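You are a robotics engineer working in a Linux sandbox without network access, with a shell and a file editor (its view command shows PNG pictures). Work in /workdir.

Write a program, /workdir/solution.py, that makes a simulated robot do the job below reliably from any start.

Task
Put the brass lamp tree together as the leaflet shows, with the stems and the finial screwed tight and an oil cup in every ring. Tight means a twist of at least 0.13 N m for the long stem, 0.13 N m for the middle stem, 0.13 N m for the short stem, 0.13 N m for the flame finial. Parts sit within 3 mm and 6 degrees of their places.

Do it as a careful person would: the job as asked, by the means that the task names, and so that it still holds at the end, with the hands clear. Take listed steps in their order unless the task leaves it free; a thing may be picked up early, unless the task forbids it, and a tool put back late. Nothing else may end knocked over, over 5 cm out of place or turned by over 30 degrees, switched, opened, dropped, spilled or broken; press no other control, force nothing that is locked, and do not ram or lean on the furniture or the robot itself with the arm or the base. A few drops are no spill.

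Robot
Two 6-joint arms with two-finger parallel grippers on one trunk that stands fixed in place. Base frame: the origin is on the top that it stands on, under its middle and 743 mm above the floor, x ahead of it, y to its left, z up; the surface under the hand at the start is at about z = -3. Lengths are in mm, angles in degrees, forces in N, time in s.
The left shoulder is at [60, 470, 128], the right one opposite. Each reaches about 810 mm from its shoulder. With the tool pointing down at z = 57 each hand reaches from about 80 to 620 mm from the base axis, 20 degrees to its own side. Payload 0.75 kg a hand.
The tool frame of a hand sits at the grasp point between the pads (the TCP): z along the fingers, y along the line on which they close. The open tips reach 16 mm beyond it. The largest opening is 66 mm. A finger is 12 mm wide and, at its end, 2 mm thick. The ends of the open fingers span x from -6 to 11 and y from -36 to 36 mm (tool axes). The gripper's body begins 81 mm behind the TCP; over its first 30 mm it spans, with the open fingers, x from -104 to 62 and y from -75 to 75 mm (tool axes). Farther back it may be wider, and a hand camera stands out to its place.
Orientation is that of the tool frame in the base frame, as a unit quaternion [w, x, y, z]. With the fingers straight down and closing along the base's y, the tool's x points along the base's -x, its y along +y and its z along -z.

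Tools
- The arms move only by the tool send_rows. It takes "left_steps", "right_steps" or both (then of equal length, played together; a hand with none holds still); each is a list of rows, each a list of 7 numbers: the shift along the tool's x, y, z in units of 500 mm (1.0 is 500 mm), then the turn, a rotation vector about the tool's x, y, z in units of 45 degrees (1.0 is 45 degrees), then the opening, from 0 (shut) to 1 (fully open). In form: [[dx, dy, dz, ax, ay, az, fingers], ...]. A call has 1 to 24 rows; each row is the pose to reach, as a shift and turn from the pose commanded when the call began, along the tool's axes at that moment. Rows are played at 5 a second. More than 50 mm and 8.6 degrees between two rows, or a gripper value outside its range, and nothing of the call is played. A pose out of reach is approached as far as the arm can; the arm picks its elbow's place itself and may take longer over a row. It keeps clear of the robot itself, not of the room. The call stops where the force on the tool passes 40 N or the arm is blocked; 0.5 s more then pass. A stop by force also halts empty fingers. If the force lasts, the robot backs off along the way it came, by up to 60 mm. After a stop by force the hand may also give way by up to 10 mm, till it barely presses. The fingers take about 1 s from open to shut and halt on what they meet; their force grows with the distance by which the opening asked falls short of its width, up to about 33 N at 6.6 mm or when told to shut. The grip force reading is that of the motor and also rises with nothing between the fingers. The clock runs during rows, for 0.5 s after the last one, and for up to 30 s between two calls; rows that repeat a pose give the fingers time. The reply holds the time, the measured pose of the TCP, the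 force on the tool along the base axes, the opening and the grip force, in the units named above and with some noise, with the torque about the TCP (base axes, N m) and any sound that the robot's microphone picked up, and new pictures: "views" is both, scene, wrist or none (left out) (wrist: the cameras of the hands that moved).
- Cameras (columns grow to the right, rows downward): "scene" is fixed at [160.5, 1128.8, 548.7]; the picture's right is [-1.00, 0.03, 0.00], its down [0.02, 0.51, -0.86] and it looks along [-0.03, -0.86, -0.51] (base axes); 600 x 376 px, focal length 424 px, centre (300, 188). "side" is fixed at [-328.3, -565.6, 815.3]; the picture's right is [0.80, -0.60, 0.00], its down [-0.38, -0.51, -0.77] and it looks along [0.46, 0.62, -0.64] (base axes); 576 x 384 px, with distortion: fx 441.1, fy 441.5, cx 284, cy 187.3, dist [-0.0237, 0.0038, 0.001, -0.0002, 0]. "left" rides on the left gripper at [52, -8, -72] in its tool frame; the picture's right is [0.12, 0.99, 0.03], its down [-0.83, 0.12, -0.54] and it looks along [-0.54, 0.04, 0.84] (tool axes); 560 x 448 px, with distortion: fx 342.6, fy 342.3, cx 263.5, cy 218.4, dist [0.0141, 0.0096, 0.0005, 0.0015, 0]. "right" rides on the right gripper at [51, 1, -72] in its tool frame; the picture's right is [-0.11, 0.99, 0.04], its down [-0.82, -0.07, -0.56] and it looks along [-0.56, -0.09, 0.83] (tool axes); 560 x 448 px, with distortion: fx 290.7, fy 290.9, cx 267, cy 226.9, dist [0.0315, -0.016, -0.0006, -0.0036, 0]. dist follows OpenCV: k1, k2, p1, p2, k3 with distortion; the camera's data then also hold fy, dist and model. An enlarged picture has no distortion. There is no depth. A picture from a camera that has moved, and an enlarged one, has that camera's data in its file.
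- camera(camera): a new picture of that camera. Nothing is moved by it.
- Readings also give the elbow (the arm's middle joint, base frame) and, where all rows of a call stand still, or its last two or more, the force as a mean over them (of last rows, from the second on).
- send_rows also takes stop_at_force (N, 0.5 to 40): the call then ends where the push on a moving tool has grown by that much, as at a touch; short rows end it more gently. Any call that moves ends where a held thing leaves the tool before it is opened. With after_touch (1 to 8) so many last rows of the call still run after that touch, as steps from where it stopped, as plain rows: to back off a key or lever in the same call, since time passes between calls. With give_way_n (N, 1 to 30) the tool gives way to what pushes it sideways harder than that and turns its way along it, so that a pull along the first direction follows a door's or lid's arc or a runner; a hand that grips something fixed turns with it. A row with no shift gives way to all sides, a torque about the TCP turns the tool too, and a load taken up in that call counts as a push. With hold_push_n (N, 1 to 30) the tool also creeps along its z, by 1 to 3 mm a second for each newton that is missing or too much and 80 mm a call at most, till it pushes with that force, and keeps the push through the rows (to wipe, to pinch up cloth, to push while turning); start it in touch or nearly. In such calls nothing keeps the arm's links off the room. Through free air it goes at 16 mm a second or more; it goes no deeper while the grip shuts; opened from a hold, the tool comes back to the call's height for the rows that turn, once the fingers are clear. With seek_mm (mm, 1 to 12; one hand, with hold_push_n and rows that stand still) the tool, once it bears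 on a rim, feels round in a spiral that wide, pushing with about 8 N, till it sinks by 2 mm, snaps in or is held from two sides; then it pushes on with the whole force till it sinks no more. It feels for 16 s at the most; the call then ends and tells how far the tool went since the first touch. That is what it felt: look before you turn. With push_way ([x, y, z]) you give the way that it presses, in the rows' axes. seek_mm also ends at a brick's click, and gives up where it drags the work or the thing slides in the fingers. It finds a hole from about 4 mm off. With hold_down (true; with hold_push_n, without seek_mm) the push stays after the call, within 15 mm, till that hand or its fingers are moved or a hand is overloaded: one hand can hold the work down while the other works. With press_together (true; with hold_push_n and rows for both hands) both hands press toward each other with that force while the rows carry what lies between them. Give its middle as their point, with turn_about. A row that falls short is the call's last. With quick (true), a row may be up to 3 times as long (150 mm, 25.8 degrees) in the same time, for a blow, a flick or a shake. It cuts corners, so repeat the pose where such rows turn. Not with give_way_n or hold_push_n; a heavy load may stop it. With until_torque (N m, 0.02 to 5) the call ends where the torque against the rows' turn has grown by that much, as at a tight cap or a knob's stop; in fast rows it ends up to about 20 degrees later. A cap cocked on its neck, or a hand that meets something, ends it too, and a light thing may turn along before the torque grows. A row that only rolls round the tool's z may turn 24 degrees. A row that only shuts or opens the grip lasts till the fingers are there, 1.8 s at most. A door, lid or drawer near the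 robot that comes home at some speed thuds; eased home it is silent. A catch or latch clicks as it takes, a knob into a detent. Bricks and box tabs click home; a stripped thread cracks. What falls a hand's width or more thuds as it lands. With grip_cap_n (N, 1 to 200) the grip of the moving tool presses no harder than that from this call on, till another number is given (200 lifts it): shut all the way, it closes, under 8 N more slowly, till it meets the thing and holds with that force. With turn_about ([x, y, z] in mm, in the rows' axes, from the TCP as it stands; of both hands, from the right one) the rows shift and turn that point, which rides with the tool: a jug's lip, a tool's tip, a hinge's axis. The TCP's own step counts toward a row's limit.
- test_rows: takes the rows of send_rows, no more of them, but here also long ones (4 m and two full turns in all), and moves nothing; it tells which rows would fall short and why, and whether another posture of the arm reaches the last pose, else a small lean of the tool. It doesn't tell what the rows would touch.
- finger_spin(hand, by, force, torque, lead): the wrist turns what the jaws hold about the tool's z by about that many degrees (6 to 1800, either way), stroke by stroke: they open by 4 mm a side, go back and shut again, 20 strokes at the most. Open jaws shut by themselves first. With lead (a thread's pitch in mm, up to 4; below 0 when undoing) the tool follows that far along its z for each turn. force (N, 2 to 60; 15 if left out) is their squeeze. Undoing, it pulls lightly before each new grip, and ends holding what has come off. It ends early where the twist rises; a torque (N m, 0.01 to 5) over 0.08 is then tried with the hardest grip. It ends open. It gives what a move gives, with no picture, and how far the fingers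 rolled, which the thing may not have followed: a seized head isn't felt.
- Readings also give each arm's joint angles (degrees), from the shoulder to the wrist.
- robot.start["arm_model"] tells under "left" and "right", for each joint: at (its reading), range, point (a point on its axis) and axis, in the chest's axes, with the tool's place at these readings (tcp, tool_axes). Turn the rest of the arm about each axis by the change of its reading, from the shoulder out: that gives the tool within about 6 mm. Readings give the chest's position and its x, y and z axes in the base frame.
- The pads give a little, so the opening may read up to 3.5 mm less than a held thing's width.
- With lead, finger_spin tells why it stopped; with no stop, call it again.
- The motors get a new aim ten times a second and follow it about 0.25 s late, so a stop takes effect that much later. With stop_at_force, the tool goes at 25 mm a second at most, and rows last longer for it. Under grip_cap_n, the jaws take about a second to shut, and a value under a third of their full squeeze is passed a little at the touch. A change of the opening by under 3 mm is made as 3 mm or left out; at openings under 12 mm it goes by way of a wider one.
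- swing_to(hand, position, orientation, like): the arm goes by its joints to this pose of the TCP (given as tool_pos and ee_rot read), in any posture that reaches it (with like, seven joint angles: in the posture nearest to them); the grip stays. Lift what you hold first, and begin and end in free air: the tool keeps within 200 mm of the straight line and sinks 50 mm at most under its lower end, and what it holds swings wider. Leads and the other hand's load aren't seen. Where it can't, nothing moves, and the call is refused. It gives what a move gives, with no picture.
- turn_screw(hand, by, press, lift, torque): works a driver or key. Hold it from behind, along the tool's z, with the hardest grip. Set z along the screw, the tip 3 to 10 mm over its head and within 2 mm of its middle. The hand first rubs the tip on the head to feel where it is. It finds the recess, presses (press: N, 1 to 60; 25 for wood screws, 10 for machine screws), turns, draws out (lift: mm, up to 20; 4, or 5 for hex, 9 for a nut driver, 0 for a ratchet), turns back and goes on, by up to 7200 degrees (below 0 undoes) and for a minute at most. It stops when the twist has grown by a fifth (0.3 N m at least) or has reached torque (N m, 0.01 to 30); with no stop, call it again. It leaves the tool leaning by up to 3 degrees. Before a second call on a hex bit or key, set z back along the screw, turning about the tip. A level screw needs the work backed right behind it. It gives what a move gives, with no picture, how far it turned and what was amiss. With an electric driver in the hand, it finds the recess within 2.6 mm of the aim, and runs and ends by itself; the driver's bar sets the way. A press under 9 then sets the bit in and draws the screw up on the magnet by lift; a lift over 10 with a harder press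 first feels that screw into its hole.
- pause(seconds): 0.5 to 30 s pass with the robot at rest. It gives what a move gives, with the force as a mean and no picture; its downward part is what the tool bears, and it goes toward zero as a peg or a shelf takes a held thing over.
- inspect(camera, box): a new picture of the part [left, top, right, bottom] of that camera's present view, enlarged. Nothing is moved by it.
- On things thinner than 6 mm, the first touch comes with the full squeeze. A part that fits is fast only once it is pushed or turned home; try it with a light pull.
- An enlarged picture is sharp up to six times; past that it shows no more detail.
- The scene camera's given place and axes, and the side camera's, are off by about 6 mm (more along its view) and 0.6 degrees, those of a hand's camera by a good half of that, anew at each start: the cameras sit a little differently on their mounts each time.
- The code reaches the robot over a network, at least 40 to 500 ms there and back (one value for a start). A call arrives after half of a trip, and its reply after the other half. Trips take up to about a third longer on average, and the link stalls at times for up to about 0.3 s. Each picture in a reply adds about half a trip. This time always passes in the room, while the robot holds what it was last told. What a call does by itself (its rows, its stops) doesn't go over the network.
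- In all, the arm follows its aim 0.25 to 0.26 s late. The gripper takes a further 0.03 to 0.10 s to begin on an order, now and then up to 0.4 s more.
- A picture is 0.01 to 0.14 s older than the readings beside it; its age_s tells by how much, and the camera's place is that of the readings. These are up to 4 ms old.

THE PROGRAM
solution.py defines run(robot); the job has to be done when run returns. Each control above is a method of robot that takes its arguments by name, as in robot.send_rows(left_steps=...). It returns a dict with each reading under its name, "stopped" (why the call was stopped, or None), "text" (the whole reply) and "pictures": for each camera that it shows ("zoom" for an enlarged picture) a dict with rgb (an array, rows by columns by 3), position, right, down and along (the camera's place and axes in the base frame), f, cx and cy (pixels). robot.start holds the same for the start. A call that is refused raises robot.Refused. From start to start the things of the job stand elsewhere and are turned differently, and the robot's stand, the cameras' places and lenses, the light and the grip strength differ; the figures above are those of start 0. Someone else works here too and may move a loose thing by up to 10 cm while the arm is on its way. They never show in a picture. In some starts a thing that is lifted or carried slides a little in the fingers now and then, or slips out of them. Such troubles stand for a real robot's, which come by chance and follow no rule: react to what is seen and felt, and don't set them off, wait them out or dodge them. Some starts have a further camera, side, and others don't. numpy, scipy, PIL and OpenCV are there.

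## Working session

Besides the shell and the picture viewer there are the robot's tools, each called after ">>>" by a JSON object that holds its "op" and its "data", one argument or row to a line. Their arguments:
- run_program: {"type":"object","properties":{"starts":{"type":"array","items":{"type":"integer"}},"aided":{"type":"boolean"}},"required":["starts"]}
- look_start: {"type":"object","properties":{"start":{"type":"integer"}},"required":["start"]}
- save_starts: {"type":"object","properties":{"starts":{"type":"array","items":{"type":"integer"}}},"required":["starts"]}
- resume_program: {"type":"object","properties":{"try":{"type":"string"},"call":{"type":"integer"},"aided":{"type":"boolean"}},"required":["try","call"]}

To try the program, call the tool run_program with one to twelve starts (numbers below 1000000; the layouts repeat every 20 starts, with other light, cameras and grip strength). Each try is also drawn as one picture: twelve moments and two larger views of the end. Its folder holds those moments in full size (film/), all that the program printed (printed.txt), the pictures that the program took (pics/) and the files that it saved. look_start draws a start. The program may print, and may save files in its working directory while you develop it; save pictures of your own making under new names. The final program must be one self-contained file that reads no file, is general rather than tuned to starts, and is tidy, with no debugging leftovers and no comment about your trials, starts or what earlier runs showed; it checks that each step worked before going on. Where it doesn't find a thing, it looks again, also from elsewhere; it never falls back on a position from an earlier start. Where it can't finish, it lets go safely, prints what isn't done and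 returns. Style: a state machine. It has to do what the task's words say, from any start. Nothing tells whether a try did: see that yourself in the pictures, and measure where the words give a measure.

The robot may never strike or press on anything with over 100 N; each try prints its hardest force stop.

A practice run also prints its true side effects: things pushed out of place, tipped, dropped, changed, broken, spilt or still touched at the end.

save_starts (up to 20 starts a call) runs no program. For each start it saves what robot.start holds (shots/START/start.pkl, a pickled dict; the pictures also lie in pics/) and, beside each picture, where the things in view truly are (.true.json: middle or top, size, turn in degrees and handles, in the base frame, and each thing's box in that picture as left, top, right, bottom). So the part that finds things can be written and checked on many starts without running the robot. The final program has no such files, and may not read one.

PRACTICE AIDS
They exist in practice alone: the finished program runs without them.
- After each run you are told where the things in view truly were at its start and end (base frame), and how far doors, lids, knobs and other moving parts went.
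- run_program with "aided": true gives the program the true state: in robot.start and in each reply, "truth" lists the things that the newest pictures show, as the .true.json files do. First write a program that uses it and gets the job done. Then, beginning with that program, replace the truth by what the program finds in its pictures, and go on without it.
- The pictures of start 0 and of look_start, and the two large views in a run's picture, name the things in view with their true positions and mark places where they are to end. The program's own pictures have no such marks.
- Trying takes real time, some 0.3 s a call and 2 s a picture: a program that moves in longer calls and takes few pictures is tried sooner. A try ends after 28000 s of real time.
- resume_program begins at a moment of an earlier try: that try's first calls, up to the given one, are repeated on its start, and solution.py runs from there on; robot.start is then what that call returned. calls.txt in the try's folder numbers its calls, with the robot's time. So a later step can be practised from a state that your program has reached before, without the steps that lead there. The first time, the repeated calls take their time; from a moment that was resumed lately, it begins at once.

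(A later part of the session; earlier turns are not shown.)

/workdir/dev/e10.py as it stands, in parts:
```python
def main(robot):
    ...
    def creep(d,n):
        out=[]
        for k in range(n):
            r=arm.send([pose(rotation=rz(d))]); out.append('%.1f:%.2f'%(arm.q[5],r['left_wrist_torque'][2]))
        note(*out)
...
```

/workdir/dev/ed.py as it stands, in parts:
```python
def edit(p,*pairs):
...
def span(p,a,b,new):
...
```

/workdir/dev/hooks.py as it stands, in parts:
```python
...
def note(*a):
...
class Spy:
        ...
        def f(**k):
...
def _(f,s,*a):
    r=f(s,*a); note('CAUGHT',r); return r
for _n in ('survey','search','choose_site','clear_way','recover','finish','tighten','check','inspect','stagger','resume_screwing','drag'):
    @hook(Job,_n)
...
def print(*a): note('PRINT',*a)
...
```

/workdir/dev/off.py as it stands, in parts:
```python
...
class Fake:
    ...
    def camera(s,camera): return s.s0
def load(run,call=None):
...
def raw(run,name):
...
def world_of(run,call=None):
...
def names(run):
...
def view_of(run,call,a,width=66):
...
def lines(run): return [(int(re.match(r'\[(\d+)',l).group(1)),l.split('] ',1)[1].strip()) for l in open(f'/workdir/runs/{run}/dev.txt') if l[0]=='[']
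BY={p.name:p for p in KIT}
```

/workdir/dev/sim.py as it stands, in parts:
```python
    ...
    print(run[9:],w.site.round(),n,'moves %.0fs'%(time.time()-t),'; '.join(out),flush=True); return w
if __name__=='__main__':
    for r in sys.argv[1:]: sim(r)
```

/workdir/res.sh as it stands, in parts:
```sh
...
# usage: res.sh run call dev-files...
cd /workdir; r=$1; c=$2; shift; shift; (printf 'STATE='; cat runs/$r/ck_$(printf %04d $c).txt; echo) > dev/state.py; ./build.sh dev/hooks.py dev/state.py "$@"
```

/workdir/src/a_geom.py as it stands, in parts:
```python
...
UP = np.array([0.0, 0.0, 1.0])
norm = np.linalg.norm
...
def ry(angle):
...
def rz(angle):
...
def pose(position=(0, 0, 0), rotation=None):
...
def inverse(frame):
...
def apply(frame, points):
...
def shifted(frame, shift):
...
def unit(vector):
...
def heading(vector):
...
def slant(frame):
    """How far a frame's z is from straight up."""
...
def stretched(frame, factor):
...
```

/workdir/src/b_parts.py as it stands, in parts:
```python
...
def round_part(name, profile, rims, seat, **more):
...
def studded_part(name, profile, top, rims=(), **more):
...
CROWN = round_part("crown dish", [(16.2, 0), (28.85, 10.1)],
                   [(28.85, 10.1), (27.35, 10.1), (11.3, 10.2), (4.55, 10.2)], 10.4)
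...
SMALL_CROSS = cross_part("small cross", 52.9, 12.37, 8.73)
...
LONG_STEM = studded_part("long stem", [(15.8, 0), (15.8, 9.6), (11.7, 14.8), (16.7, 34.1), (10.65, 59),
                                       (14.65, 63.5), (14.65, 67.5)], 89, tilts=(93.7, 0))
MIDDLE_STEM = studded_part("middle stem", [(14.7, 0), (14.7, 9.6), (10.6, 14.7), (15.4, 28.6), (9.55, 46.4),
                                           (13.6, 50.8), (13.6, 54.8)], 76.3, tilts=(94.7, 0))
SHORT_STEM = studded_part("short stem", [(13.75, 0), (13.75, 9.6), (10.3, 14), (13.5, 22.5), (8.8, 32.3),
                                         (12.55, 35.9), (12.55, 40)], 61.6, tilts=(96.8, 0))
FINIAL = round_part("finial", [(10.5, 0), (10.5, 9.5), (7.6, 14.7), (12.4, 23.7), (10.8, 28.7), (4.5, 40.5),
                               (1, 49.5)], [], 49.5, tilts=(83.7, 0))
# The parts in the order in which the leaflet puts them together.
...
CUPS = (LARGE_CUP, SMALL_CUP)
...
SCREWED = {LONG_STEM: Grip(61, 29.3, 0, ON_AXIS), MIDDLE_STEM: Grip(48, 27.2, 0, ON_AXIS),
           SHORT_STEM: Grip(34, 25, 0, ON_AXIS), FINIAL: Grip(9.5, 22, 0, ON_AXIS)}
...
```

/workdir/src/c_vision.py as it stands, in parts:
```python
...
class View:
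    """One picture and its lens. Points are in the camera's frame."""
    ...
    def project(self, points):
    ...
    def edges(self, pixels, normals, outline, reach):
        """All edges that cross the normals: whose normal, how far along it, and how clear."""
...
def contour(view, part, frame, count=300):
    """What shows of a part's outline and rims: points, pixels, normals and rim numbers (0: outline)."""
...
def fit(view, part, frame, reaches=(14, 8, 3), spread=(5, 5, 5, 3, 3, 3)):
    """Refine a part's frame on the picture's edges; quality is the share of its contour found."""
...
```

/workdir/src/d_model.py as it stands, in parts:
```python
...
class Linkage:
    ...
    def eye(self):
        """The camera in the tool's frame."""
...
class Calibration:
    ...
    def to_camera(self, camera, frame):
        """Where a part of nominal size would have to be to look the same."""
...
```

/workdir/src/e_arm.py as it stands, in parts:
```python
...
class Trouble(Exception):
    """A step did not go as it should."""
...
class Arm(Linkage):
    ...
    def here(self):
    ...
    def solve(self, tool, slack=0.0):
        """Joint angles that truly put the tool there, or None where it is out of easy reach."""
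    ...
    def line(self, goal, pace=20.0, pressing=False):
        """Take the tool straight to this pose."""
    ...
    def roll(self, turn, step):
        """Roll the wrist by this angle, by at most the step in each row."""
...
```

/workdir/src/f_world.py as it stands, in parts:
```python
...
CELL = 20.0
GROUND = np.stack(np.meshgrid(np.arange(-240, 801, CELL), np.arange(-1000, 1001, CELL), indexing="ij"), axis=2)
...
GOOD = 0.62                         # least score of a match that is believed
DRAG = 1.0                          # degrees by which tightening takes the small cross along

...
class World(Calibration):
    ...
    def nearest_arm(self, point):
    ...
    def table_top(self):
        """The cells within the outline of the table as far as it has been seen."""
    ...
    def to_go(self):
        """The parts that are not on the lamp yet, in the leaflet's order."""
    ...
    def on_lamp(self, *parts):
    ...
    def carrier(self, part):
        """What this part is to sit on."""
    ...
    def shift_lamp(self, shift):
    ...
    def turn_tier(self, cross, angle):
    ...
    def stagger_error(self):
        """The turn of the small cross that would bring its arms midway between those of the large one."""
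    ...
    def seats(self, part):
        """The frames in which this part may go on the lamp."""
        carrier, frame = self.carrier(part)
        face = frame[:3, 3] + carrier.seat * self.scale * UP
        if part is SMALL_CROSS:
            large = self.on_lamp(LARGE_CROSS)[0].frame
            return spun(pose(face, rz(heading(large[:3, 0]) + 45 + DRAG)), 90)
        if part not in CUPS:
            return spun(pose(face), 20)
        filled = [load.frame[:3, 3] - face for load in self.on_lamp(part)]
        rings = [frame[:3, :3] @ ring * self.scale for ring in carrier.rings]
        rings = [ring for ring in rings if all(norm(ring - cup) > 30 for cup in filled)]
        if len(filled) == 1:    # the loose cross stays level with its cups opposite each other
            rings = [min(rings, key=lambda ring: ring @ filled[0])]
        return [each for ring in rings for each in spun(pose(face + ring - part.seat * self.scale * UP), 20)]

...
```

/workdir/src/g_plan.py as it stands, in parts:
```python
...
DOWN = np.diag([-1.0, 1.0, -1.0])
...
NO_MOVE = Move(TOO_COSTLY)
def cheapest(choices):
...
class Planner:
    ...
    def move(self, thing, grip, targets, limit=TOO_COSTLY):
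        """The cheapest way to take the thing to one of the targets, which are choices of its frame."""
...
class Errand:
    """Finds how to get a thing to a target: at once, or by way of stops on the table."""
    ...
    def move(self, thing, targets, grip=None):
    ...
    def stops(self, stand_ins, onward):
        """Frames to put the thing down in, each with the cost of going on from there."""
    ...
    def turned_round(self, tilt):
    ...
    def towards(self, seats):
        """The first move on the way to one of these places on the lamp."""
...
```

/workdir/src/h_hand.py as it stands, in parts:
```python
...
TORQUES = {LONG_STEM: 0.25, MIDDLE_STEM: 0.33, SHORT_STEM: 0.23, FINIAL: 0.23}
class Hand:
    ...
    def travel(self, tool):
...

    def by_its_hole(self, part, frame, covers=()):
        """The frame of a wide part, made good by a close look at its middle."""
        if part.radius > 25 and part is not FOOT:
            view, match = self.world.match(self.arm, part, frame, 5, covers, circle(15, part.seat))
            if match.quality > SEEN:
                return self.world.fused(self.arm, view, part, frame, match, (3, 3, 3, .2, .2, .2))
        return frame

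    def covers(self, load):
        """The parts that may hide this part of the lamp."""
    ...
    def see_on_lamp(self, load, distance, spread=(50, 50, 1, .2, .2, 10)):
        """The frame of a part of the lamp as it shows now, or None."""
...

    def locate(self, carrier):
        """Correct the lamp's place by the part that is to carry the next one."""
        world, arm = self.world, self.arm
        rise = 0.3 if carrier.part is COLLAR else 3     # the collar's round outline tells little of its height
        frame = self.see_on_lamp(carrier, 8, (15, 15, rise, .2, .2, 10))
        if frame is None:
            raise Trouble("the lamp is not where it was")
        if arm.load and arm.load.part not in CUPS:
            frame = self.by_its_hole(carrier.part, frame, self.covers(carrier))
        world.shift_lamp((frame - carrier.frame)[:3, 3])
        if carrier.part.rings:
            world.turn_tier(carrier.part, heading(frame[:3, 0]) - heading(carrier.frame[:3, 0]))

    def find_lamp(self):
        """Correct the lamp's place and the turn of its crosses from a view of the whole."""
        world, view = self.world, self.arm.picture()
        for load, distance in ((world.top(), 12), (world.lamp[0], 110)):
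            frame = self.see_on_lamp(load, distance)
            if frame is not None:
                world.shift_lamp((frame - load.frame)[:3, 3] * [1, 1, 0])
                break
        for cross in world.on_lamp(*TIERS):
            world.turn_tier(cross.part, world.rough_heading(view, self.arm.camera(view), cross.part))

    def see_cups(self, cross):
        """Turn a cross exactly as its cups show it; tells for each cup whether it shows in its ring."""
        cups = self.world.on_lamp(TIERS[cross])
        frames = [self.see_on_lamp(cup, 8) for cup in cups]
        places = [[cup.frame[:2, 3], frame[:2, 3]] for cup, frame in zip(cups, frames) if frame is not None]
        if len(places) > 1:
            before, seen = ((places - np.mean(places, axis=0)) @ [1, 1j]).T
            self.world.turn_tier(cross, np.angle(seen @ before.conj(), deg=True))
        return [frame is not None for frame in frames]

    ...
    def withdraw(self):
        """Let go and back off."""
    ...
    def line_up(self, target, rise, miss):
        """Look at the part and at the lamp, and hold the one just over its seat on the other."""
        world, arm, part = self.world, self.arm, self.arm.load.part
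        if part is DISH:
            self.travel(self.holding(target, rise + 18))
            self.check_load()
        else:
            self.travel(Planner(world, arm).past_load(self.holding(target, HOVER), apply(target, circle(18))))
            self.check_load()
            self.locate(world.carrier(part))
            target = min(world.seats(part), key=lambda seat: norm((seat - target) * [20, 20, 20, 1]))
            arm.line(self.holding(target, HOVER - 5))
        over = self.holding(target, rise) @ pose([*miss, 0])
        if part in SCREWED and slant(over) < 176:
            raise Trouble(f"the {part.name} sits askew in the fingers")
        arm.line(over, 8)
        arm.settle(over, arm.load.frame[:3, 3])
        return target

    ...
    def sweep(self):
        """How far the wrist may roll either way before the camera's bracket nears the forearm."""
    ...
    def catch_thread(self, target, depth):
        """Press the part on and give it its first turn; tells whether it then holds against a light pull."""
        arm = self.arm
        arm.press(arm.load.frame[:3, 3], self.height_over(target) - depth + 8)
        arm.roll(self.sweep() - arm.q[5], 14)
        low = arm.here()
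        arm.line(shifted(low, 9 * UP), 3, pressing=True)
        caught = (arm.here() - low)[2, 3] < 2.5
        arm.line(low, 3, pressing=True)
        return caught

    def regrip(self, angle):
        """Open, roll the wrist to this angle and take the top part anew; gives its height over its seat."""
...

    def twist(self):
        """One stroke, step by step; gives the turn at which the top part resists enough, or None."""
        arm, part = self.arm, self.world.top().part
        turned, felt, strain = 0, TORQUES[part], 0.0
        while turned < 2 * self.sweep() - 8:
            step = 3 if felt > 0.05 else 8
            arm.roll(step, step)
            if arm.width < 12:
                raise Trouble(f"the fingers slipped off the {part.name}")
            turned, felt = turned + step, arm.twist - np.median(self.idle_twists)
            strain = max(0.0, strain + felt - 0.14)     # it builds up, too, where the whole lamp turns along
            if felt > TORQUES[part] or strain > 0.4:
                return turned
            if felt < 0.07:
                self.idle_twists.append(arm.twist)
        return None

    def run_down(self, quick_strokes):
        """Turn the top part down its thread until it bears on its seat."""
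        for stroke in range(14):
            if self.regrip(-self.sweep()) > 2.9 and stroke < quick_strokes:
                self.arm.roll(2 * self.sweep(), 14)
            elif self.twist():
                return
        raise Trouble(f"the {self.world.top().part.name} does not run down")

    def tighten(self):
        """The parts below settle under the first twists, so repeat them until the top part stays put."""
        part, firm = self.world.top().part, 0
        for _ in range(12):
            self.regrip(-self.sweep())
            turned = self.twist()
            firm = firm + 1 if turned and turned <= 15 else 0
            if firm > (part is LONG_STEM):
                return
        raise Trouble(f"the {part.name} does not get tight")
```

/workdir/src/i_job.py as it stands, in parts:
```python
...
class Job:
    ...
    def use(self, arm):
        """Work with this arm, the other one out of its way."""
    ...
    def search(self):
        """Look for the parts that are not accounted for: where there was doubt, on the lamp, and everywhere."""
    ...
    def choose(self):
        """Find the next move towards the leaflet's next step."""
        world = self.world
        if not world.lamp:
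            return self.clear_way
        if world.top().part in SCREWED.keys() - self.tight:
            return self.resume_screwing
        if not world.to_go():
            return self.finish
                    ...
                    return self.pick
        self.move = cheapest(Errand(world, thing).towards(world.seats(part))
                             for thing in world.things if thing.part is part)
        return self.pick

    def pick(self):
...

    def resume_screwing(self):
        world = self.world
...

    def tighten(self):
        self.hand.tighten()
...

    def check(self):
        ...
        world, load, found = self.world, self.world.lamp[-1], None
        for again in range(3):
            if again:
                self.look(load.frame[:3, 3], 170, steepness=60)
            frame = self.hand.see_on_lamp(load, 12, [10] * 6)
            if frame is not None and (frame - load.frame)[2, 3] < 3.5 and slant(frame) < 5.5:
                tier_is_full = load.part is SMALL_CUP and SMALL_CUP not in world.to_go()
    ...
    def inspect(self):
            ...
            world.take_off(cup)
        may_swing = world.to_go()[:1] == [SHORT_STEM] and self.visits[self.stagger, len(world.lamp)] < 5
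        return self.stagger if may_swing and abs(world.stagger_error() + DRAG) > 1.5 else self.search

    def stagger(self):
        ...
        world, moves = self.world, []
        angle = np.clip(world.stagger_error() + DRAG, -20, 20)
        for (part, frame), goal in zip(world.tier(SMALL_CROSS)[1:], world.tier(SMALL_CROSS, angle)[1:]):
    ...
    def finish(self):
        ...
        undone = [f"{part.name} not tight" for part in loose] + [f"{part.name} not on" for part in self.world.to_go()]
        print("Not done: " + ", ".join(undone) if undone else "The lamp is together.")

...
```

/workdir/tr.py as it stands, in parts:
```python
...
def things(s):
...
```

```bash
cd /workdir && cat > dev/prof.py <<'E'
from off import *
def recs(name,runs,qmin=.6,per=14):
    out=[]
    for run in runs:
        w=world_of(run); L={n:l for n,l in lines(run) if l.startswith('match')}
        R=[r for r in pickle.load(open(f'/workdir/runs/{run}/matches.pkl','rb')) if r[1]==name and r[4]>qmin]
        for r in R[:per]:
            a=w.arms[L[r[0]].split()[1]=='right']; v=View(raw(run,names(run)[r[0]]),a.balance); v.hidden=np.unpackbits(r[6])[:v.hidden.size].reshape(v.hidden.shape)>0
            out.append([v,r[3],w.scale,run[-3:],r[0]])
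    return out
def residuals(part,R):
    Z=[];D=[];Q=[]
    for r in R:
        v=r[0]; m=fit(v,part,r[1],(6,3)); r[1]=m.frame; Q.append(m.quality)
        P,uv,n,o=contour(v,part,m.frame); rows,off,st=v.edges(uv,n,o==0,6)
        for k in np.unique(rows):
            if o[k]: continue
            j=np.nonzero(rows==k)[0]; j=j[np.argmax(st[j]-abs(off[j])*.03)]
            p=apply(inverse(m.frame),P[k]); rad=m.frame[:3,:3]@unit([p[0],p[1],0]); g=(v.project((P[k]+rad*.1)[None])-uv[k])[0]@n[k]*10
            if g*P[k,2]/v.focal[0]>.5: Z.append(p[2]); D.append(off[j]/g)
    return np.array(Z),np.array(D),np.array(Q)
def refine(make,prof,R,its=5):
    prof=np.array(prof,float)
    for it in range(its):
        Z,D,Q=residuals(make([tuple(p) for p in prof]),R)
        print('q %.3f min %.2f'%(Q.mean(),Q.min()),' '.join('%.1f:%.2f'%(z,r) for r,z in prof))
        B=np.array([np.interp(Z,prof[:,1],np.eye(len(prof))[k]) for k in range(len(prof))]).T; d=np.zeros(len(prof))
        for _ in range(8):
            w=1/(1+((D-B@d)/.15)**2); d=np.linalg.solve(B.T@(B*w[:,None])+np.eye(len(d)),B.T@(w*D))
        prof[:,0]+=d
    return prof
if __name__=='__main__':
    for runs in (['029_start103','029_start119'],['029_start105','029_start114','029_start115']):
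        R=recs('finial',runs); print(len(R))
        Z,D,Q=residuals(FINIAL,R); print('old',Q.mean(),Q.min())
        old=np.array([(10.5,0),(10.5,9.5),(7.6,14.7),(12.4,23.7),(10.8,28.7),(4.5,40.5),(1,49.5)]); zs=[0,9.5,12,14.7,17,20,23.7,26,28.7,32,36,40.5,45,49.5]
        refine(lambda p:round_part('finial',p,[],49.5),list(zip(np.interp(zs,old[:,1],old[:,0]),zs)),R,4)
E
cd dev && python3 prof.py; cat > /tmp/t.py <<'E'
import sys; sys.path.insert(0,'/workdir/dev')
from off import *
run='029_start103'; w=world_of(run,1283); a=w.arms[0]
for r in pickle.load(open(f'/workdir/runs/{run}/matches.pkl','rb')):
    if r[0]==1314:
        v=view_of(run,1314,a); C=a.camera(v); F=C@stretched(r[3],w.scale)
        for t in (95,105,115):
            G=pose(apply(F,[0,0,21]),rz(heading(F[:3,2]))@ry(t))@pose([0,0,-21]); m=fit(v,FINIAL,w.to_camera(C,G),(30,18,12,8,3),(10,)*6); H=C@stretched(m.frame,w.scale); print(t,m.quality,slant(H),apply(H,FINIAL.points*w.scale)[:,2].min()-w.table)
E
python3 /tmp/t.py
```

```text
28
old 0.8803008699414505 0.6771653543307086
q 0.871 min 0.69 0.0:10.50 9.5:10.50 12.0:9.11 14.7:7.60 17.0:8.83 20.0:10.43 23.7:12.40 26.0:11.66 28.7:10.80 32.0:9.04 36.0:6.90 40.5:4.50 45.0:2.75 49.5:1.00
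q 0.933 min 0.72 0.0:10.51 9.5:10.51 12.0:9.05 14.7:7.41 17.0:8.71 20.0:10.57 23.7:12.37 26.0:12.04 28.7:10.81 32.0:9.03 36.0:6.92 40.5:4.49 45.0:2.72 49.5:1.02
q 0.945 min 0.72 0.0:10.53 9.5:10.51 12.0:9.04 14.7:7.42 17.0:8.71 20.0:10.60 23.7:12.31 26.0:12.07 28.7:10.83 32.0:9.03 36.0:6.91 40.5:4.49 45.0:2.72 49.5:1.03
q 0.945 min 0.71 0.0:10.54 9.5:10.52 12.0:9.02 14.7:7.44 17.0:8.70 20.0:10.61 23.7:12.27 26.0:12.08 28.7:10.84 32.0:9.03 36.0:6.92 40.5:4.49 45.0:2.72 49.5:1.04
42
old 0.8174256023729727 0.6542056074766355
q 0.810 min 0.64 0.0:10.50 9.5:10.50 12.0:9.11 14.7:7.60 17.0:8.83 20.0:10.43 23.7:12.40 26.0:11.66 28.7:10.80 32.0:9.04 36.0:6.90 40.5:4.50 45.0:2.75 49.5:1.00
q 0.908 min 0.72 0.0:10.53 9.5:10.59 12.0:9.11 14.7:7.60 17.0:8.83 20.0:10.43 23.7:12.40 26.0:12.14 28.7:10.84 32.0:9.05 36.0:6.90 40.5:4.47 45.0:2.72 49.5:1.01
q 0.914 min 0.77 0.0:10.56 9.5:10.60 12.0:9.11 14.7:7.60 17.0:8.83 20.0:10.43 23.7:12.38 26.0:12.16 28.7:10.88 32.0:9.05 36.0:6.91 40.5:4.45 45.0:2.71 49.5:0.99
q 0.922 min 0.77 0.0:10.58 9.5:10.60 12.0:9.11 14.7:7.60 17.0:8.83 20.0:10.43 23.7:12.37 26.0:12.17 28.7:10.91 32.0:9.05 36.0:6.91 40.5:4.45 45.0:2.71 49.5:0.98
95 0.8547717842323648 114.95436386045353 5.213911226088675
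105 0.8713692946058088 114.63538889360035 4.99304008472664
115 0.8583333333333334 115.02159675001033 5.233034205923963
```

```bash
cd /workdir/dev && cat > /tmp/t.py <<'E'
import sys; sys.path.insert(0,'/workdir/dev')
from prof import *
runs=['029_start103','029_start119','029_start105','029_start114','029_start115']
R=recs('finial',runs,per=10)
refine(lambda p:round_part('finial',p,[],49.5),[(10.55,0),(10.55,9.5),(7.45,14.7),(12.3,23),(12.2,26.1),(4.47,40.5),(1,49.5)],R,3)
for part,old,top,zs in ((LONG_STEM,[(15.8, 0), (15.8, 9.6), (11.7, 14.8), (16.7, 34.1), (10.65, 59),(14.65, 63.5), (14.65, 67.5)],89,[12,20,26,30,32,36,38,42,50,56,61]),(MIDDLE_STEM,[(14.7, 0), (14.7, 9.6), (10.6, 14.7), (15.4, 28.6), (9.55, 46.4),(13.6, 50.8), (13.6, 54.8)],76.3,[12,19,24,26.5,31,34,41,48.5]),(SHORT_STEM,[(13.75, 0), (13.75, 9.6), (10.3, 14), (13.5, 22.5), (8.8, 32.3),(12.55, 35.9), (12.55, 40)],61.6,[12,17,20,24.5,27,30,34])):
    R=recs(part.name,runs,per=8); old=np.array(old); zs=sorted(zs+list(old[:,1])); print(part.name)
    refine(lambda p:studded_part('x',p,top),list(zip(np.interp(zs,old[:,1],old[:,0]),zs)),R,3)
E
python3 /tmp/t.py
```

```text
q 0.930 min 0.71 0.0:10.55 9.5:10.55 14.7:7.45 23.0:12.30 26.1:12.20 40.5:4.47 49.5:1.00
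q 0.934 min 0.69 0.0:10.56 9.5:10.55 14.7:7.44 23.0:12.28 26.1:12.20 40.5:4.49 49.5:0.99
q 0.934 min 0.69 0.0:10.57 9.5:10.55 14.7:7.44 23.0:12.27 26.1:12.20 40.5:4.50 49.5:0.99
long stem
q 0.860 min 0.73 0.0:15.80 9.6:15.80 12.0:13.91 14.8:11.70 20.0:13.05 26.0:14.60 30.0:15.64 32.0:16.16 34.1:16.70 36.0:16.24 38.0:15.75 42.0:14.78 50.0:12.84 56.0:11.38 59.0:10.65 61.0:12.43 63.5:14.65 67.5:14.65
q 0.865 min 0.75 0.0:15.81 9.6:15.82 12.0:13.92 14.8:11.61 20.0:12.98 26.0:14.71 30.0:15.83 32.0:16.33 34.1:16.66 36.0:16.33 38.0:15.88 42.0:14.83 50.0:12.82 56.0:11.30 59.0:10.76 61.0:12.33 63.5:14.64 67.5:14.65
q 0.868 min 0.75 0.0:15.81 9.6:15.82 12.0:13.91 14.8:11.57 20.0:13.00 26.0:14.72 30.0:15.83 32.0:16.36 34.1:16.64 36.0:16.39 38.0:15.92 42.0:14.86 50.0:12.82 56.0:11.30 59.0:10.84 61.0:12.30 63.5:14.64 67.5:14.66
middle stem
q 0.829 min 0.67 0.0:14.70 9.6:14.70 12.0:12.77 14.7:10.60 19.0:12.08 24.0:13.81 26.5:14.67 28.6:15.40 31.0:14.61 34.0:13.63 41.0:11.32 46.4:9.55 48.5:11.48 50.8:13.60 54.8:13.60
q 0.840 min 0.70 0.0:14.69 9.6:14.72 12.0:12.83 14.7:10.57 19.0:12.10 24.0:14.03 26.5:14.90 28.6:15.38 31.0:14.83 34.0:13.82 41.0:11.32 46.4:9.68 48.5:11.37 50.8:13.61 54.8:13.58
q 0.837 min 0.69 0.0:14.70 9.6:14.71 12.0:12.87 14.7:10.54 19.0:12.09 24.0:14.03 26.5:14.94 28.6:15.35 31.0:14.95 34.0:13.88 41.0:11.33 46.4:9.77 48.5:11.33 50.8:13.63 54.8:13.55
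short stem
q 0.811 min 0.62 0.0:13.75 9.6:13.75 12.0:11.87 14.0:10.30 17.0:11.43 20.0:12.56 22.5:13.50 24.5:12.54 27.0:11.34 30.0:9.90 32.3:8.80 34.0:10.57 35.9:12.55 40.0:12.55
q 0.846 min 0.68 0.0:13.75 9.6:13.69 12.0:11.76 14.0:9.95 17.0:11.07 20.0:12.95 22.5:13.44 24.5:13.02 27.0:11.60 30.0:9.71 32.3:8.92 34.0:10.56 35.9:12.58 40.0:12.54
q 0.848 min 0.70 0.0:13.75 9.6:13.67 12.0:11.75 14.0:9.83 17.0:11.06 20.0:12.96 22.5:13.40 24.5:13.04 27.0:11.64 30.0:9.61 32.3:9.31 34.0:10.52 35.9:12.58 40.0:12.53
```

```bash
cd /workdir && cat src/g_plan.py
```

```text
# --------------------------------------------------------------------------------------
# Choosing poses and ways for one arm
# --------------------------------------------------------------------------------------

DOWN = np.diag([-1.0, 1.0, -1.0])
BACK_OFF = pose([0, 0, -50])
NO_LOAD = np.zeros((0, 4))

STOP_COST, TOO_COSTLY = 20, 200

Choice = collections.namedtuple("Choice", "cost frame")
NO_CHOICE = Choice(np.inf, None)
# The grasp is the tool's pose in the part's frame; a final move ends on the lamp.
Move = collections.namedtuple("Move", "cost arm thing grip grasp target final", defaults=[None] * 6)
NO_MOVE = Move(TOO_COSTLY)


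def cheapest(choices):
    return min(choices, key=lambda choice: choice.cost, default=NO_CHOICE)


def landing(target, grasp):
    """A part that is to lie on its side is rolled so that the tool comes from above."""
    return target @ pose(rotation=rz(-heading(grasp[:3, 2]))) if 15 < slant(target) < 165 else target


class Planner:
    def __init__(self, world, arm, obstacles=None):
        self.world, self.arm = world, arm
        self.obstacles = world.obstacles(arm) if obstacles is None else obstacles
        self.load_balls = world.load_balls(arm.load)

    def gap(self, q):
        return clearance(self.arm.balls(q, self.arm.opening, self.load_balls), self.obstacles)

    def route(self, goal):
        """Joint angles to pass through on a clear way from where the arm is to the goal."""
        arm = self.arm
        nodes = [arm.q, goal]
        for q in (arm.q, goal):
            nodes += [arm.solve(shifted(arm.tool(q), rise * UP)) for rise in (45, 110)]
        for waist, radius, height in itertools.product((arm.q[0], goal[0], (arm.q[0] + goal[0]) / 2),
                                                       (190, 300, 410), (130, 220, 320)):
            via = arm.solve(pose(arm.shoulder * [1, 1, 0] + direction(waist) * radius + height * UP, rz(waist) @ DOWN))
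            if via is not None:
                nodes += [np.append(via[:5], q[5]) for q in (arm.q, goal)]
        nodes = np.array([node for node in nodes if node is not None])
        gaps = np.array([self.gap(node) for node in nodes])
        reach = np.array([8, 7, 6, 3.5, 3.5, 2])
        costs = norm((nodes[:, None] - nodes) * reach, axis=2) + 40
        wanted = np.append(np.minimum(gaps[:2] - 2, 20), np.full(len(nodes) - 2, 20))
        costs += 100 * np.add.outer(*[np.maximum(wanted - gaps, 0)] * 2)
        checked = set()
        while True:
            before = dijkstra(costs, indices=1, return_predecessors=True)[1]
            way = [0]
            while way[-1] != 1:
                way.append(before[way[-1]])
            fresh = set(zip(way, way[1:])) - checked
            if not fresh:
                return nodes[way[1:]]
            for a, b in fresh:
                length = norm((nodes[a] - nodes[b]) * reach)
                short = max(min(20, wanted[a] + 0.2 * length * share, wanted[b] + 0.2 * length * (1 - share))
                            - self.gap(nodes[a] + share * (nodes[b] - nodes[a]))
                            for share in np.linspace(0, 1, 3 + int(length / 30))[1:-1])
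                costs[a, b] = costs[b, a] = costs[a, b] + 150 * max(short, 0)
            checked |= fresh

    def strain(self, q):
        """How awkward a posture is: near the end of a joint's range, a long way off, or trouble before."""
        ends = np.maximum([60 - q[2], 30 - q[4], q[4] - 118, abs(q[5]) - 160], 0) @ [0.5, 0.7, 0.7, 0.7]
        troubles = sum(np.abs(q - shunned).max() < 12 for shunned in self.arm.shunned)
        return ends + 0.02 * np.abs(q - self.arm.q).sum() + 15 * troubles

    def viewpoint(self, point, distance, side, steepness):
        """A tool pose from which the camera sees the point beyond the fingertips, from about this side."""
        eye = self.arm.eye()
        sight = eye[:3, :3] @ unit([0, -0.32, 1])
        wanted, choices = rz(side) @ ry(90 - steepness) @ UP, []
        for yaw, lean in itertools.product(range(0, 360, 30), range(-40, 51, 15)):
            turn = rz(yaw) @ ry(lean) @ turn_onto(DOWN @ sight, -UP) @ DOWN
            tool = pose(point - turn @ (sight * distance + eye[:3, 3]), turn)
            q = self.arm.solve(tool)
            gap = 0 if q is None else self.gap(q)
            if gap > 15:
                choices.append(Choice(angle_between(-turn @ sight, wanted) + self.strain(q) - gap / 2, tool))
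        return cheapest(choices)

    def past_load(self, tool, points):
        """The pose beside this one from which the camera sees most of the points past the part in the hand."""
        arm, view, back = self.arm, copy.copy(self.arm.lens), inverse(self.arm.eye())
        view.hidden = view.paint(placed(back, fingers(arm.width) + self.world.pieces_of([arm.load])), 3)
        choices = [Choice(0, tool)]
        for distance, side in itertools.product((0, 15, 30, 45), range(0, 360, 45)):
            beside = shifted(tool, distance * direction(heading(tool[:3, 1]) + side))
            q = arm.solve(beside)
            if q is not None and self.gap(q) > 8:
                seen = view.shows(view.project(apply(back @ inverse(beside), points)), 12)
                choices.append(Choice(distance / 150 - seen.mean(), beside))
        return cheapest(choices).frame

    def station(self, tool, opening):
        """The cost of gripping or letting go in this pose, with room to back off and to lift."""
        postures = []
        for each in (shifted(tool, 45 * UP), tool @ BACK_OFF, tool):
            postures.append(self.arm.solve(each))
            if postures[-1] is None:
                return np.inf
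        gap = min(clearance(self.arm.balls(q, opening, NO_LOAD)[2:], self.obstacles) for q in postures)
        outwards = tool[:3, 3] - [*self.world.site, tool[2, 3]]
        over_ring = 30 < norm(outwards) < 110 and tool[2, 3] > 100     # from outside, the camera sees the cross
        return (max(self.strain(q) for q in postures) + 0.3 * max(0, 8 - gap) ** 2
                + 0.1 * over_ring * angle_between(outwards, tool[:3, 0]))

    def grasps(self, thing, grip):
        """Tool poses that take the thing, in groups that leave it lying alike in the hand."""
        frame = self.world.frame_of(thing)
        middle = apply(frame, grip.height * self.world.scale * UP)
        groups = [(thing.tilt, range(45, 405, 90 if thing.part.rings else 20))]
        if thing.tilt % 180:
            groups = [(-thing.tilt, (0, -16, 16)), (thing.tilt, (180, 164, 196))]
        leans = sorted(range(-grip.lean, grip.lean + 1, 5 if thing.tilt else 10), key=abs)
        for lean, (tilt, spins) in itertools.product(leans, groups):
            tools = []
            for spin in spins:
                turn = frame[:3, :3] @ rz(spin) @ ry(tilt + lean) @ DOWN
                lowest = self.world.table + 1.5 + np.abs(turn[2]) @ [5, grip.width / 2 + 8, 4.8]
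                tool = pose([*middle[:2], max(middle[2], lowest)], turn) @ pose(-grip.pad)
                tools.append(Choice(60 * abs(turn[2, 1]), tool))
            yield tools

    def move(self, thing, grip, targets, limit=TOO_COSTLY):
        """The cheapest way to take the thing to one of the targets, which are choices of its frame."""
        best, back = NO_MOVE._replace(cost=limit), inverse(self.world.frame_of(thing))
        tipping = abs(slant(back) - slant(targets[0].frame))
        for tools in self.grasps(thing, grip):
            grasp = back @ tools[0].frame
            lean = 180 - min(slant(tools[0].frame), slant(landing(targets[0].frame, grasp) @ grasp))
            extra = 0.3 * abs(lean - tipping / 2)
            if lean > 65 or extra + targets[0].cost + 8 > best.cost:
                continue
            take = cheapest(Choice(extra + cost + self.station(tool, grip.width + 16), back @ tool)
                            for cost, tool in tools)
            for target in targets:
                if take.cost + target.cost + 4 < best.cost:
                    frame = landing(target.frame, take.frame)
                    cost = take.cost + target.cost + self.station(frame @ take.frame, grip.width + 16)
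                    best = cheapest([best, Move(cost, self.arm, thing, grip, take.frame, frame)])
        return best


def free_spots(world, thing, arms, count):
    """Places on the bare table with room round them that these arms reach, the best first."""
    spots = GROUND[cv2.dilate(world.heights, np.ones((3, 3))) == 0]
    taken = world.obstacles(None, thing)
    taken = np.vstack([taken[(taken[:, 4] > world.table) & (taken[:, 3] < 100)], world.future_lamp()])
    room = (norm(spots[:, None] - taken[:, :2], axis=2) - taken[:, 2]).min(axis=1)
    costs = norm(spots - thing.place[:2], axis=1) / 20 - np.minimum(room, thing.part.radius + 60)
    for arm in arms:
        costs += 0.4 * np.maximum(np.abs(norm(spots - arm.shoulder[:2], axis=1) - 400) - 110, 0)
    costs[room < 30] = np.inf
    for _ in range(count):
        if costs.min() < np.inf:
            yield spots[costs.argmin()]
            costs[norm(spots - spots[costs.argmin()], axis=1) < 45] = np.inf


def in_the_way(world, foot, site):
    """The things that the foot would push if it slid to the site."""
    track = np.array([(*xy, FOOT.radius * world.scale, -50, 50) for xy in np.linspace(foot.place[:2], site, 5)])
    return [thing for thing in world.things if thing is not foot and norm(thing.place[:2] - site) < 250
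            and clearance(world.load_balls(Load(thing.part, world.frame_of(thing))), track[1:]) < 12]


def best_site(world, foot):
    """The place near the foot where an arm can screw on the finial with the least to be cleared away."""
    arm = world.nearest_arm(foot.place)
    top = world.table + world.scale * sum(part.seat for part in KIT if part not in CUPS) + 25
    inwards, sites = heading(arm.shoulder[:2] - foot.place[:2]), []
    for turn in range(-40, 41, 10):
        for distance in range(0, 200, 10):
            site = foot.place[:2] + distance * direction(inwards + turn)[:2]
            if arm.solve(pose([*site, top], DOWN)) is not None:
                site = site + min(distance, 10) * direction(inwards + turn)[:2]
                sites.append((distance + 40 * len(in_the_way(world, foot, site)), *site))
                break
    return np.array(min(sites)[1:])


class Errand:
    """Finds how to get a thing to a target: at once, or by way of stops on the table."""

    def __init__(self, world, thing):
        self.world, self.thing = world, thing
        self.obstacles = world.obstacles(None, thing)
        self.planners = [Planner(world, arm, self.obstacles) for arm in world.arms]
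        self.nearest, self.builder = world.nearest_arm(thing.place), world.nearest_arm(world.site)

    def move(self, thing, targets, grip=None):
        best = NO_MOVE
        for planner in sorted(self.planners, key=lambda each: norm(each.arm.shoulder[:2] - thing.place[:2])):
            if targets:
                best = cheapest([best, planner.move(thing, grip or GRIPS[thing.part], targets, best.cost)])
        return best

    def stops(self, stand_ins, onward):
        """Frames to put the thing down in, each with the cost of going on from there."""
        world, choices = self.world, []
        beside = self.obstacles[self.obstacles[:, 4] > world.table]
        for stand_in in stand_ins:
            frame = world.frame_of(stand_in)
            if clearance(world.load_balls(Load(stand_in.part, frame)), beside) > 8:
                cost = STOP_COST + onward(stand_in)
                step = 360 if stand_in.tilt % 180 else 90 if stand_in.part.rings else 20
                choices += [Choice(cost, each) for each in spun(frame, step)]
        return sorted(choices, key=lambda choice: choice.cost)

    def uprights(self):
        part = self.thing.part
        return [Thing(part, 0, [*spot, yaw])
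                for spot in free_spots(self.world, self.thing, [self.nearest, self.builder], 12)
                for yaw in range(0, 90, 15 if part.rings else 90)]

    def turned_round(self, tilt):
        return [Thing(self.thing.part, tilt, [*spot, heading(self.nearest.shoulder[:2] - spot) + yaw])
                for spot in free_spots(self.world, self.thing, [self.nearest], 4) for yaw in (-50, 0, 50)]

    def towards(self, seats):
        """The first move on the way to one of these places on the lamp."""
        thing, grip = self.thing, SCREWED.get(self.thing.part)
        targets = [Choice(0, seat) for seat in seats]
        if thing.tilt > 120:    # a cup that is laid on its side tips towards its foot
            sides = self.stops(self.turned_round(95), lambda it: 0)
            away = self.stops(self.turned_round(180), lambda it: self.move(it, sides).cost)
            return cheapest([self.move(thing, sides), self.move(thing, away)])
        best = NO_MOVE if grip and thing.tilt else self.move(thing, targets, grip)._replace(final=True)
        if best.cost > STOP_COST + 20:
            stands = self.stops(self.uprights(), lambda it: self.move(it, targets, grip).cost)
            best = cheapest([best, self.move(thing, stands)])
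            if stands and best.cost > stands[0].cost + STOP_COST + 20:
                tilt = thing_at(thing.part, self.world.frame_of(thing)).tilt
                lies = self.stops(self.turned_round(tilt), lambda it: self.move(it, stands).cost)
                best = cheapest([best, self.move(thing, lies)])
        return best

    def cost_later(self, thing):
        """What it will cost to shift the thing when the lamp has grown and its turn has come."""
        world = self.world
        obstacles, here = np.vstack([self.obstacles, world.future_lamp(thing.part)]), Choice(0, world.frame_of(thing))
        return min(Planner(world, arm, obstacles).move(thing, GRIPS[thing.part], [here]).cost for arm in world.arms)

    def aside(self):
        """A move that gets the thing out of the lamp's way."""
        stands = self.stops(self.uprights(), self.cost_later)
        lies = self.stops(self.turned_round(self.thing.tilt), lambda it: STOP_COST + self.cost_later(it))
        return cheapest([self.move(self.thing, stands), self.move(self.thing, lies)])

    def before_it_is_shut_in(self):
        """That move, if the growing lamp would make the thing hard to take where it is."""
        later = self.cost_later(self.thing)
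        move = self.aside() if later > STOP_COST + 25 else NO_MOVE
        return move if move.cost < later else NO_MOVE

    def resting_place(self, arm):
        """A frame on the table in which this arm can put down what it holds."""
        part, grasp = self.thing.part, inverse(arm.load.frame)
        planner, choices = self.planners[self.world.arms.index(arm)], []
        for spot, tilt, yaw in itertools.product(free_spots(self.world, self.thing, [arm], 6), part.tilts,
                                                 range(0, 360, 20)):
            frame = landing(self.world.frame_of(Thing(part, tilt, [*spot, yaw])), grasp)
            cost = planner.station(frame @ grasp, arm.width + 16) - slant(frame @ grasp) + 0.3 * tilt
            choices.append(Choice(cost, frame))
        return cheapest(choices).frame
```

```bash
cd /workdir && cp -r src src_c6 && cat > /tmp/e.py <<'E'
import sys; sys.path.insert(0,'/workdir/dev')
from ed import *
edit('src/b_parts.py',
('''[(13.75, 0), (13.75, 9.6), (10.3, 14), (13.5, 22.5), (8.8, 32.3),
                                         (12.55, 35.9), (12.55, 40)], 61.6, tilts=(96.8, 0))''',
'''[(13.75, 0), (13.75, 9.6), (9.7, 14.5), (13.3, 20.9), (13.35, 23.8),
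                                         (8.8, 31.8), (12.55, 35.9), (12.55, 40)], 61.6, tilts=(96.8, 0))'''),
('''[(10.5, 0), (10.5, 9.5), (7.6, 14.7), (12.4, 23.7), (10.8, 28.7), (4.5, 40.5),
                               (1, 49.5)], [], 49.5, tilts=(83.7, 0))''',
'''[(10.55, 0), (10.55, 9.5), (7.45, 14.7), (12.3, 23), (12.2, 26.1), (4.5, 40.5),
                               (1, 49.5)], [], 49.5, tilts=(85.6, 0, 115))'''))
edit('src/f_world.py',
('DRAG = 1.0                          # degrees by which tightening takes the small cross along',
 'DRAG = 1.5                          # degrees by which tightening a part above it turns the small cross'),
('+ 45 + DRAG)), 90)','+ 45 + 2 * DRAG)), 90)'))
edit('src/g_plan.py',
('''                lies = self.stops(self.turned_round(tilt), lambda it: self.move(it, stands).cost)''',
'''                lies = self.turned_round(tilt if tilt < 100 else thing.part.tilts[0])
                lies = self.stops(lies, lambda it: self.move(it, stands).cost)'''),
('''    spots = GROUND[cv2.dilate(world.heights, np.ones((3, 3))) == 0]
''','''    bare = cv2.dilate(world.heights, np.ones((3, 3))) == 0
    spots, inland = GROUND[bare], CELL * cv2.distanceTransform(world.table_top(), cv2.DIST_L2, 3)[bare]
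'''),
('''    for arm in arms:
        costs += 0.4''','''    costs -= np.minimum(inland, 200) / 10
    for arm in arms:
        costs += 0.4'''))
span('src/h_hand.py','    def locate(self, carrier):','    def find_lamp','''    def locate(self, carrier):
        """Correct the lamp's place by the part that is to carry the next one.

        A loose cross may hang to one side, so how much higher it shows is given back, not applied."""
        world, held = self.world, self.arm.load and self.arm.load.part
        vague = held in SCREWED and carrier.part is not CROWN     # too little of it shows to tell its height
        frame = self.see_on_lamp(carrier, 8, (15, 15, 0.3 if vague else 3, .2, .2, 10))
        if frame is None:
            raise Trouble("the lamp is not where it was")
        if held and held not in CUPS:
            frame = self.by_its_hole(carrier.part, frame, self.covers(carrier), 0.3 if vague else 3)
        shift = (frame - carrier.frame)[:3, 3]
        hang = shift[2] if carrier.part.rings else 0.0
        world.shift_lamp(shift - hang * UP)
        if carrier.part.rings:
            world.turn_tier(carrier.part, heading(frame[:3, 0]) - heading(carrier.frame[:3, 0]))
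        return hang

''')
edit('src/h_hand.py',
('def by_its_hole(self, part, frame, covers=()):','def by_its_hole(self, part, frame, covers=(), rise=3.0):'),
('match, (3, 3, 3, .2, .2, .2))','match, (3, 3, rise, .2, .2, .2))'),
('frames = [self.see_on_lamp(cup, 8) for cup in cups]','frames = [self.see_on_lamp(cup, 8, (50, 50, 2, .2, .2, 10)) for cup in cups]'),
('''            self.locate(world.carrier(part))
            target = min(world.seats(part), key=lambda seat: norm((seat - target) * [20, 20, 20, 1]))
''','''            hang = self.locate(world.carrier(part))
            target = min(world.seats(part), key=lambda seat: norm((seat - target) * [20, 20, 20, 1]))
            target = shifted(target, hang * (part in CUPS) * UP)
'''),
('caught = (arm.here() - low)[2, 3] < 2.5','caught = (arm.here() - low)[2, 3] < 4.5'),
('arm.line(shifted(low, 9 * UP), 3, pressing=True)','arm.line(shifted(low, 8 * UP), 3, pressing=True)'),
('''            turned = self.twist()
            firm = firm + 1 if turned and turned <= 15 else 0''','''            felt = self.twist()
            firm = firm + 1 if felt and np.median(felt) > 0.145 else 0'''),
('''        raise Trouble(f"the {part.name} does not get tight")
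''','''        raise Trouble(f"the {part.name} does not get tight")

    def loosen(self):
        self.regrip(60)
        self.arm.roll(-120, 14)
        self.withdraw()
'''))
span('src/h_hand.py','    def twist(self):','    def run_down','''    def twist(self):
        """One stroke, step by step; gives the torques felt if the top part comes to resist enough."""
        arm, part = self.arm, self.world.top().part
        turned, felt, strain = 0, [], 0.0
        while turned < 2 * self.sweep() - 8:
            step = 8 if felt and felt[-1] < 0.05 else 3
            arm.roll(step, step)
            if arm.width < 12:
                raise Trouble(f"the fingers slipped off the {part.name}")
            turned += step
            felt.append(arm.twist - np.median(self.idle_twists))
            strain = max(0.0, strain + felt[-1] - 0.13)     # it builds up where the pads or the foot slide round
            if felt[-1] > TORQUES[part] or strain > 0.45:
                return felt
            if felt[-1] < 0.07:
                self.idle_twists.append(arm.twist)
        return []

''')
span('src/i_job.py','    def resume_screwing(self):','    def tighten(self):','''    def over_the_top(self):
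        """Bring the nearer hand over the lamp's top part."""
        world = self.world
        part, frame = world.top()
        hand = self.use(world.nearest_arm(world.site))
        turn = rz(heading(world.site - hand.arm.shoulder[:2])) @ DOWN
        hand.travel(pose(apply(frame, (part.height * world.scale + 30) * UP), turn))
        return hand

    def resume_screwing(self):
        self.over_the_top().run_down(quick_strokes=0)
        return self.tighten

''')
edit('src/i_job.py',
('''        self.move = cheapest(Errand(world, thing).towards(world.seats(part))
                             for thing in world.things if thing.part is part)
        return self.pick
''','''        things = [thing for thing in world.things if thing.part is part]
        self.move = cheapest([NO_MOVE] + [Errand(world, thing).towards(world.seats(part)) for thing in things])
        if self.move.arm:
            return self.pick
        for thing in things:    # they may not lie as they seemed to
            world.things.remove(thing)
            world.doubts.append(np.append(thing.place[:2], 0))
        return self.search
'''),
('''        for again in range(3):
            if again:''','''        twice_tight = load.part in self.tight and self.visits[self.tighten, len(world.lamp)] > 1
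        for again in range(3):
            if again:'''),
('''            if frame is not None and (frame - load.frame)[2, 3] < 3.5 and slant(frame) < 5.5:''',
'''            if twice_tight or (frame is not None and (frame - load.frame)[2, 3] < 3.5 and slant(frame) < 5.5):'''),
('''        may_swing = world.to_go()[:1] == [SHORT_STEM] and self.visits[self.stagger, len(world.lamp)] < 5
        return self.stagger if may_swing and abs(world.stagger_error() + DRAG) > 1.5 else self.search
''','''        if world.to_go()[:1] in ([SHORT_STEM], [CROWN]):
            state, leeway, tries = (self.loosen, 2.5, 2) if SHORT_STEM in self.tight else (self.stagger, 1.3, 5)
            if abs(self.swing()) > leeway and self.visits[state, len(world.lamp)] < tries:
                return state
        return self.search

    def swing(self):
        """The turn that the small cross needs, allowing for what the screwing still to come will do to it."""
        return self.world.stagger_error() + DRAG * len({SHORT_STEM, FINIAL} - self.tight)

    def loosen(self):
        """The short stem has taken the small cross too far along: undo it a little."""
        self.tight.remove(SHORT_STEM)
        self.over_the_top().loosen()
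        return self.inspect
'''),
('np.clip(world.stagger_error() + DRAG, -20, 20)','np.clip(self.swing(), -20, 20)'),
('''        print("Not done''','''        if self.world.on_lamp(SMALL_CROSS) and abs(self.world.stagger_error()) > 6:
            undone.append("small cross not midway between the arms of the large one")
        print("Not done'''))
edit('dev/hooks.py',("'stagger','resume_screwing'","'stagger','loosen','resume_screwing'"),
("r=f(s,*a); note('CAUGHT',r); return r","r=f(s,*a); note('CAUGHT',r); return r"))
E
python3 /tmp/e.py && ./build.sh dev/hooks.py && python3 dev/lint.py; cat dev/sim.py; grep -hB2 "CAUGHT" runs/029_start1{03,05,14,15,19,10}/dev.txt | grep -v CAUGHT | grep move | awk 'NR%2==1' | sed 's/.*err \[\([^]]*\)\].*F \[\([^]]*\)\].*/\1 F \2/' | awk '{printf "%s/%s ", $3,$7}'
```

```text
undefined top self
undefined top load
from off import *
import time
def sim(run,verbose=False):
    w=load(run); j=Job.__new__(Job); W=S.World; S.World=lambda r:w; j.__init__(None); S.World=W
    out=[]; t=time.time(); n=0
    def site():
        foot=next(t for t in w.things if t.part is FOOT); w.site=best_site(w,foot)
        if norm(w.site-foot.place[:2])<=1: w.things.remove(foot); w.lamp.append(Load(FOOT,w.frame_of(foot)))
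    if not w.lamp: site()
    while n<45:
        st=j.choose()
        if st==j.clear_way: st=st()
        if st==j.finish: break
        m=j.move; n+=1
        if m.arm is None: out.append('NO MOVE '+w.to_go()[0].name); break
        if verbose or m.cost>(40 if m.final else 75) or m.thing.part is not w.to_go()[0]: out.append('%s%s@%d,%d:%.0f%s'%('' if m.thing.part is w.to_go()[0] else 'aside%d '%len(w.lamp),m.thing.part.name,*m.thing.place[:2],m.cost,'F' if m.final else ''))
        w.things.remove(m.thing)
        if m.final: w.lamp.append(Load(m.thing.part,m.target.copy())); j.tight.add(m.thing.part)
        else: w.things.append(thing_at(m.thing.part,m.target))
        if m.thing.part is FOOT: site()
    print(run[9:],w.site.round(),n,'moves %.0fs'%(time.time()-t),'; '.join(out),flush=True); return w
if __name__=='__main__':
    for r in sys.argv[1:]: sim(r)
-8.8/-20.6 -8.4/-23.4 -9.1/-12.6 -9./-19.0 -7./-25.3 -8.4/-28.4 -8.9/-18.6 -8.9/-21.1 -7.4/-23.2 -8.7/-26.4 -8.9/-18.0 -8.8/-18.4 -8.3/-23.2 -8.8/-29.7 -8.9/-20.0 -8.8/-18.9 -8.7/-20.4 -8.7/-24.5 -8.8/-15.8 -8.8/-17.7 -6.2/-19.6 
```

```bash
cd /workdir && cat > dev/slips.py <<'E'
import re,sys,glob
for d in sorted(glob.glob('/workdir/runs/0*_start*')):
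    if d.split('/')[-1]<(sys.argv[1:] or ['0'])[0]: continue
    try: L=open(d+'/dev.txt').read().split('\n')
    except: continue
    n=0
    for i,l in enumerate(L):
        if ' PICK ' in l: p=l; n+=1
        if 'TEXT' in l and 'left the tool' in l:
            mv=[x for x in L[:i] if '  move' in x][-1]
            print(d.split('/')[-1],'pick#',n,' '.join(p.split()[3:7]),'|',' '.join(l.split()[:2]),re.search(r'row \d+',l)[0],'| last move',' '.join(mv.split()[:2]),re.search(r'\] +move . \d (\[.*?\])',mv)[1],mv.split()[-1])
E
python3 dev/slips.py; grep -hE "match .* finial .* at \[[-0-9. ]* ([89]|1[01])\.[0-9]? ?\] off" runs/029_start1{03,05,14,15,19}/dev.txt | cut -c1-130 | head; for s in 103 105 110 111 112 113 114 115 116 117 118 119; do echo -n "$s:$(grep -c SLID runs/029_start$s/dev.txt) "; done
```

```text
015_start5 pick# 0 left long stem 7.96 | [320 t548] row 1 | last move [304 t522] [269.4 108.  136.1] 42.90
021_start1 pick# 6 left long stem 0 | [304 t500] row 9 | last move [301 t492] [235.8  67.4 124.8] 43.70
028_start101 pick# 18 left small cup 0 | [1009 t1593] row 6 | last move [1007 t1590] [ 60.  116.8  67.9] 33.70
029_start103 pick# 24 left finial 83.70 [419.5 | [1302 t2037] row 7 | last move [1300 t2033] [405.1 418.6  15.9] 37.60
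029_start110 pick# 4 right long stem 0 | [196 t298] row 8 | last move [195 t296] [ 323.8 -125.9  128. ] 28.40
029_start110 pick# 4 right long stem 0 | [198 t302] row 6 | last move [195 t296] [ 323.8 -125.9  128. ] 28.40
029_start110 pick# 5 right long stem 0 | [242 t374] row 7 | last move [240 t370] [ 324.2 -125.9  126.7] 45.10
029_start110 pick# 6 right long stem 0 | [447 t766] row 6 | last move [445 t762] [ 324.1 -126.7  129.1] 44.60
029_start113 pick# 9 right large cup 180 | [439 t676] row 8 | last move [437 t672] [ 292.9 -313.1   27.4] 60.50
029_start116 pick# 5 left long stem 93.70 | [224 t336] row 17 | last move [222 t331] [105.8 184.8  68.1] 33.00
029_start118 pick# 16 left middle stem 0 | [653 t1065] row 8 | last move [651 t1060] [399.6 278.8  49.5] 40.90
[1287 t2007] match left finial 0.00 at [478.7 357.    8.4] off [-2.3  6.3 -0.5  0.  -0.   0. ]
[1295 t2023] match left finial 0.91 at [419.5 444.9   8.4] off [ 0.1  0.4 -1.6  1.2 -0.7 -0.4]
[1314 t2057] match left finial 0.70 at [432.  411.1   8.3] off [ 0.5  2.1 -4.5  0.2  1.2  5. ]
[1373 t2164] match right finial 0.91 at [  58.5 -120.9    8.2] off [-0.   0.7  1.8  0.  -0.  -0.1]
[1375 t2172] match right finial 0.83 at [  58.1 -120.6    8.3] off [ 0.4  0.6  1.1  1.  -1.2  0.2]
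[1317 t1973] match left finial 0.65 at [502.3 272.4   9.4] off [ 0.8  0.1 -3.  -1.3  0.9  0.1]
[1242 t1860] match left finial 0.73 at [100.8 181.   10.5] off [ 0.3 -0.6 -0.8 -1.3  0.   0. ]
[1550 t2274] match right finial 0.83 at [ 123.7 -253.8    8.4] off [-0.3 -0.   0.7 -0.1 -0.  -0.2]
[1563 t2294] match right finial 0.87 at [ 241.  -239.7    8.5] off [ 5.   2.3 -0.6  0.   0.5  4.2]
[1566 t2303] match right finial 0.91 at [ 246.1 -237.6    8.5] off [ 0.3 -1.2  0.7  0.7  0.2 -0.2]
103:2 105:4 110:0 111:0 112:2 113:1 114:2 115:3 116:1 117:1 118:2 119:3 
```

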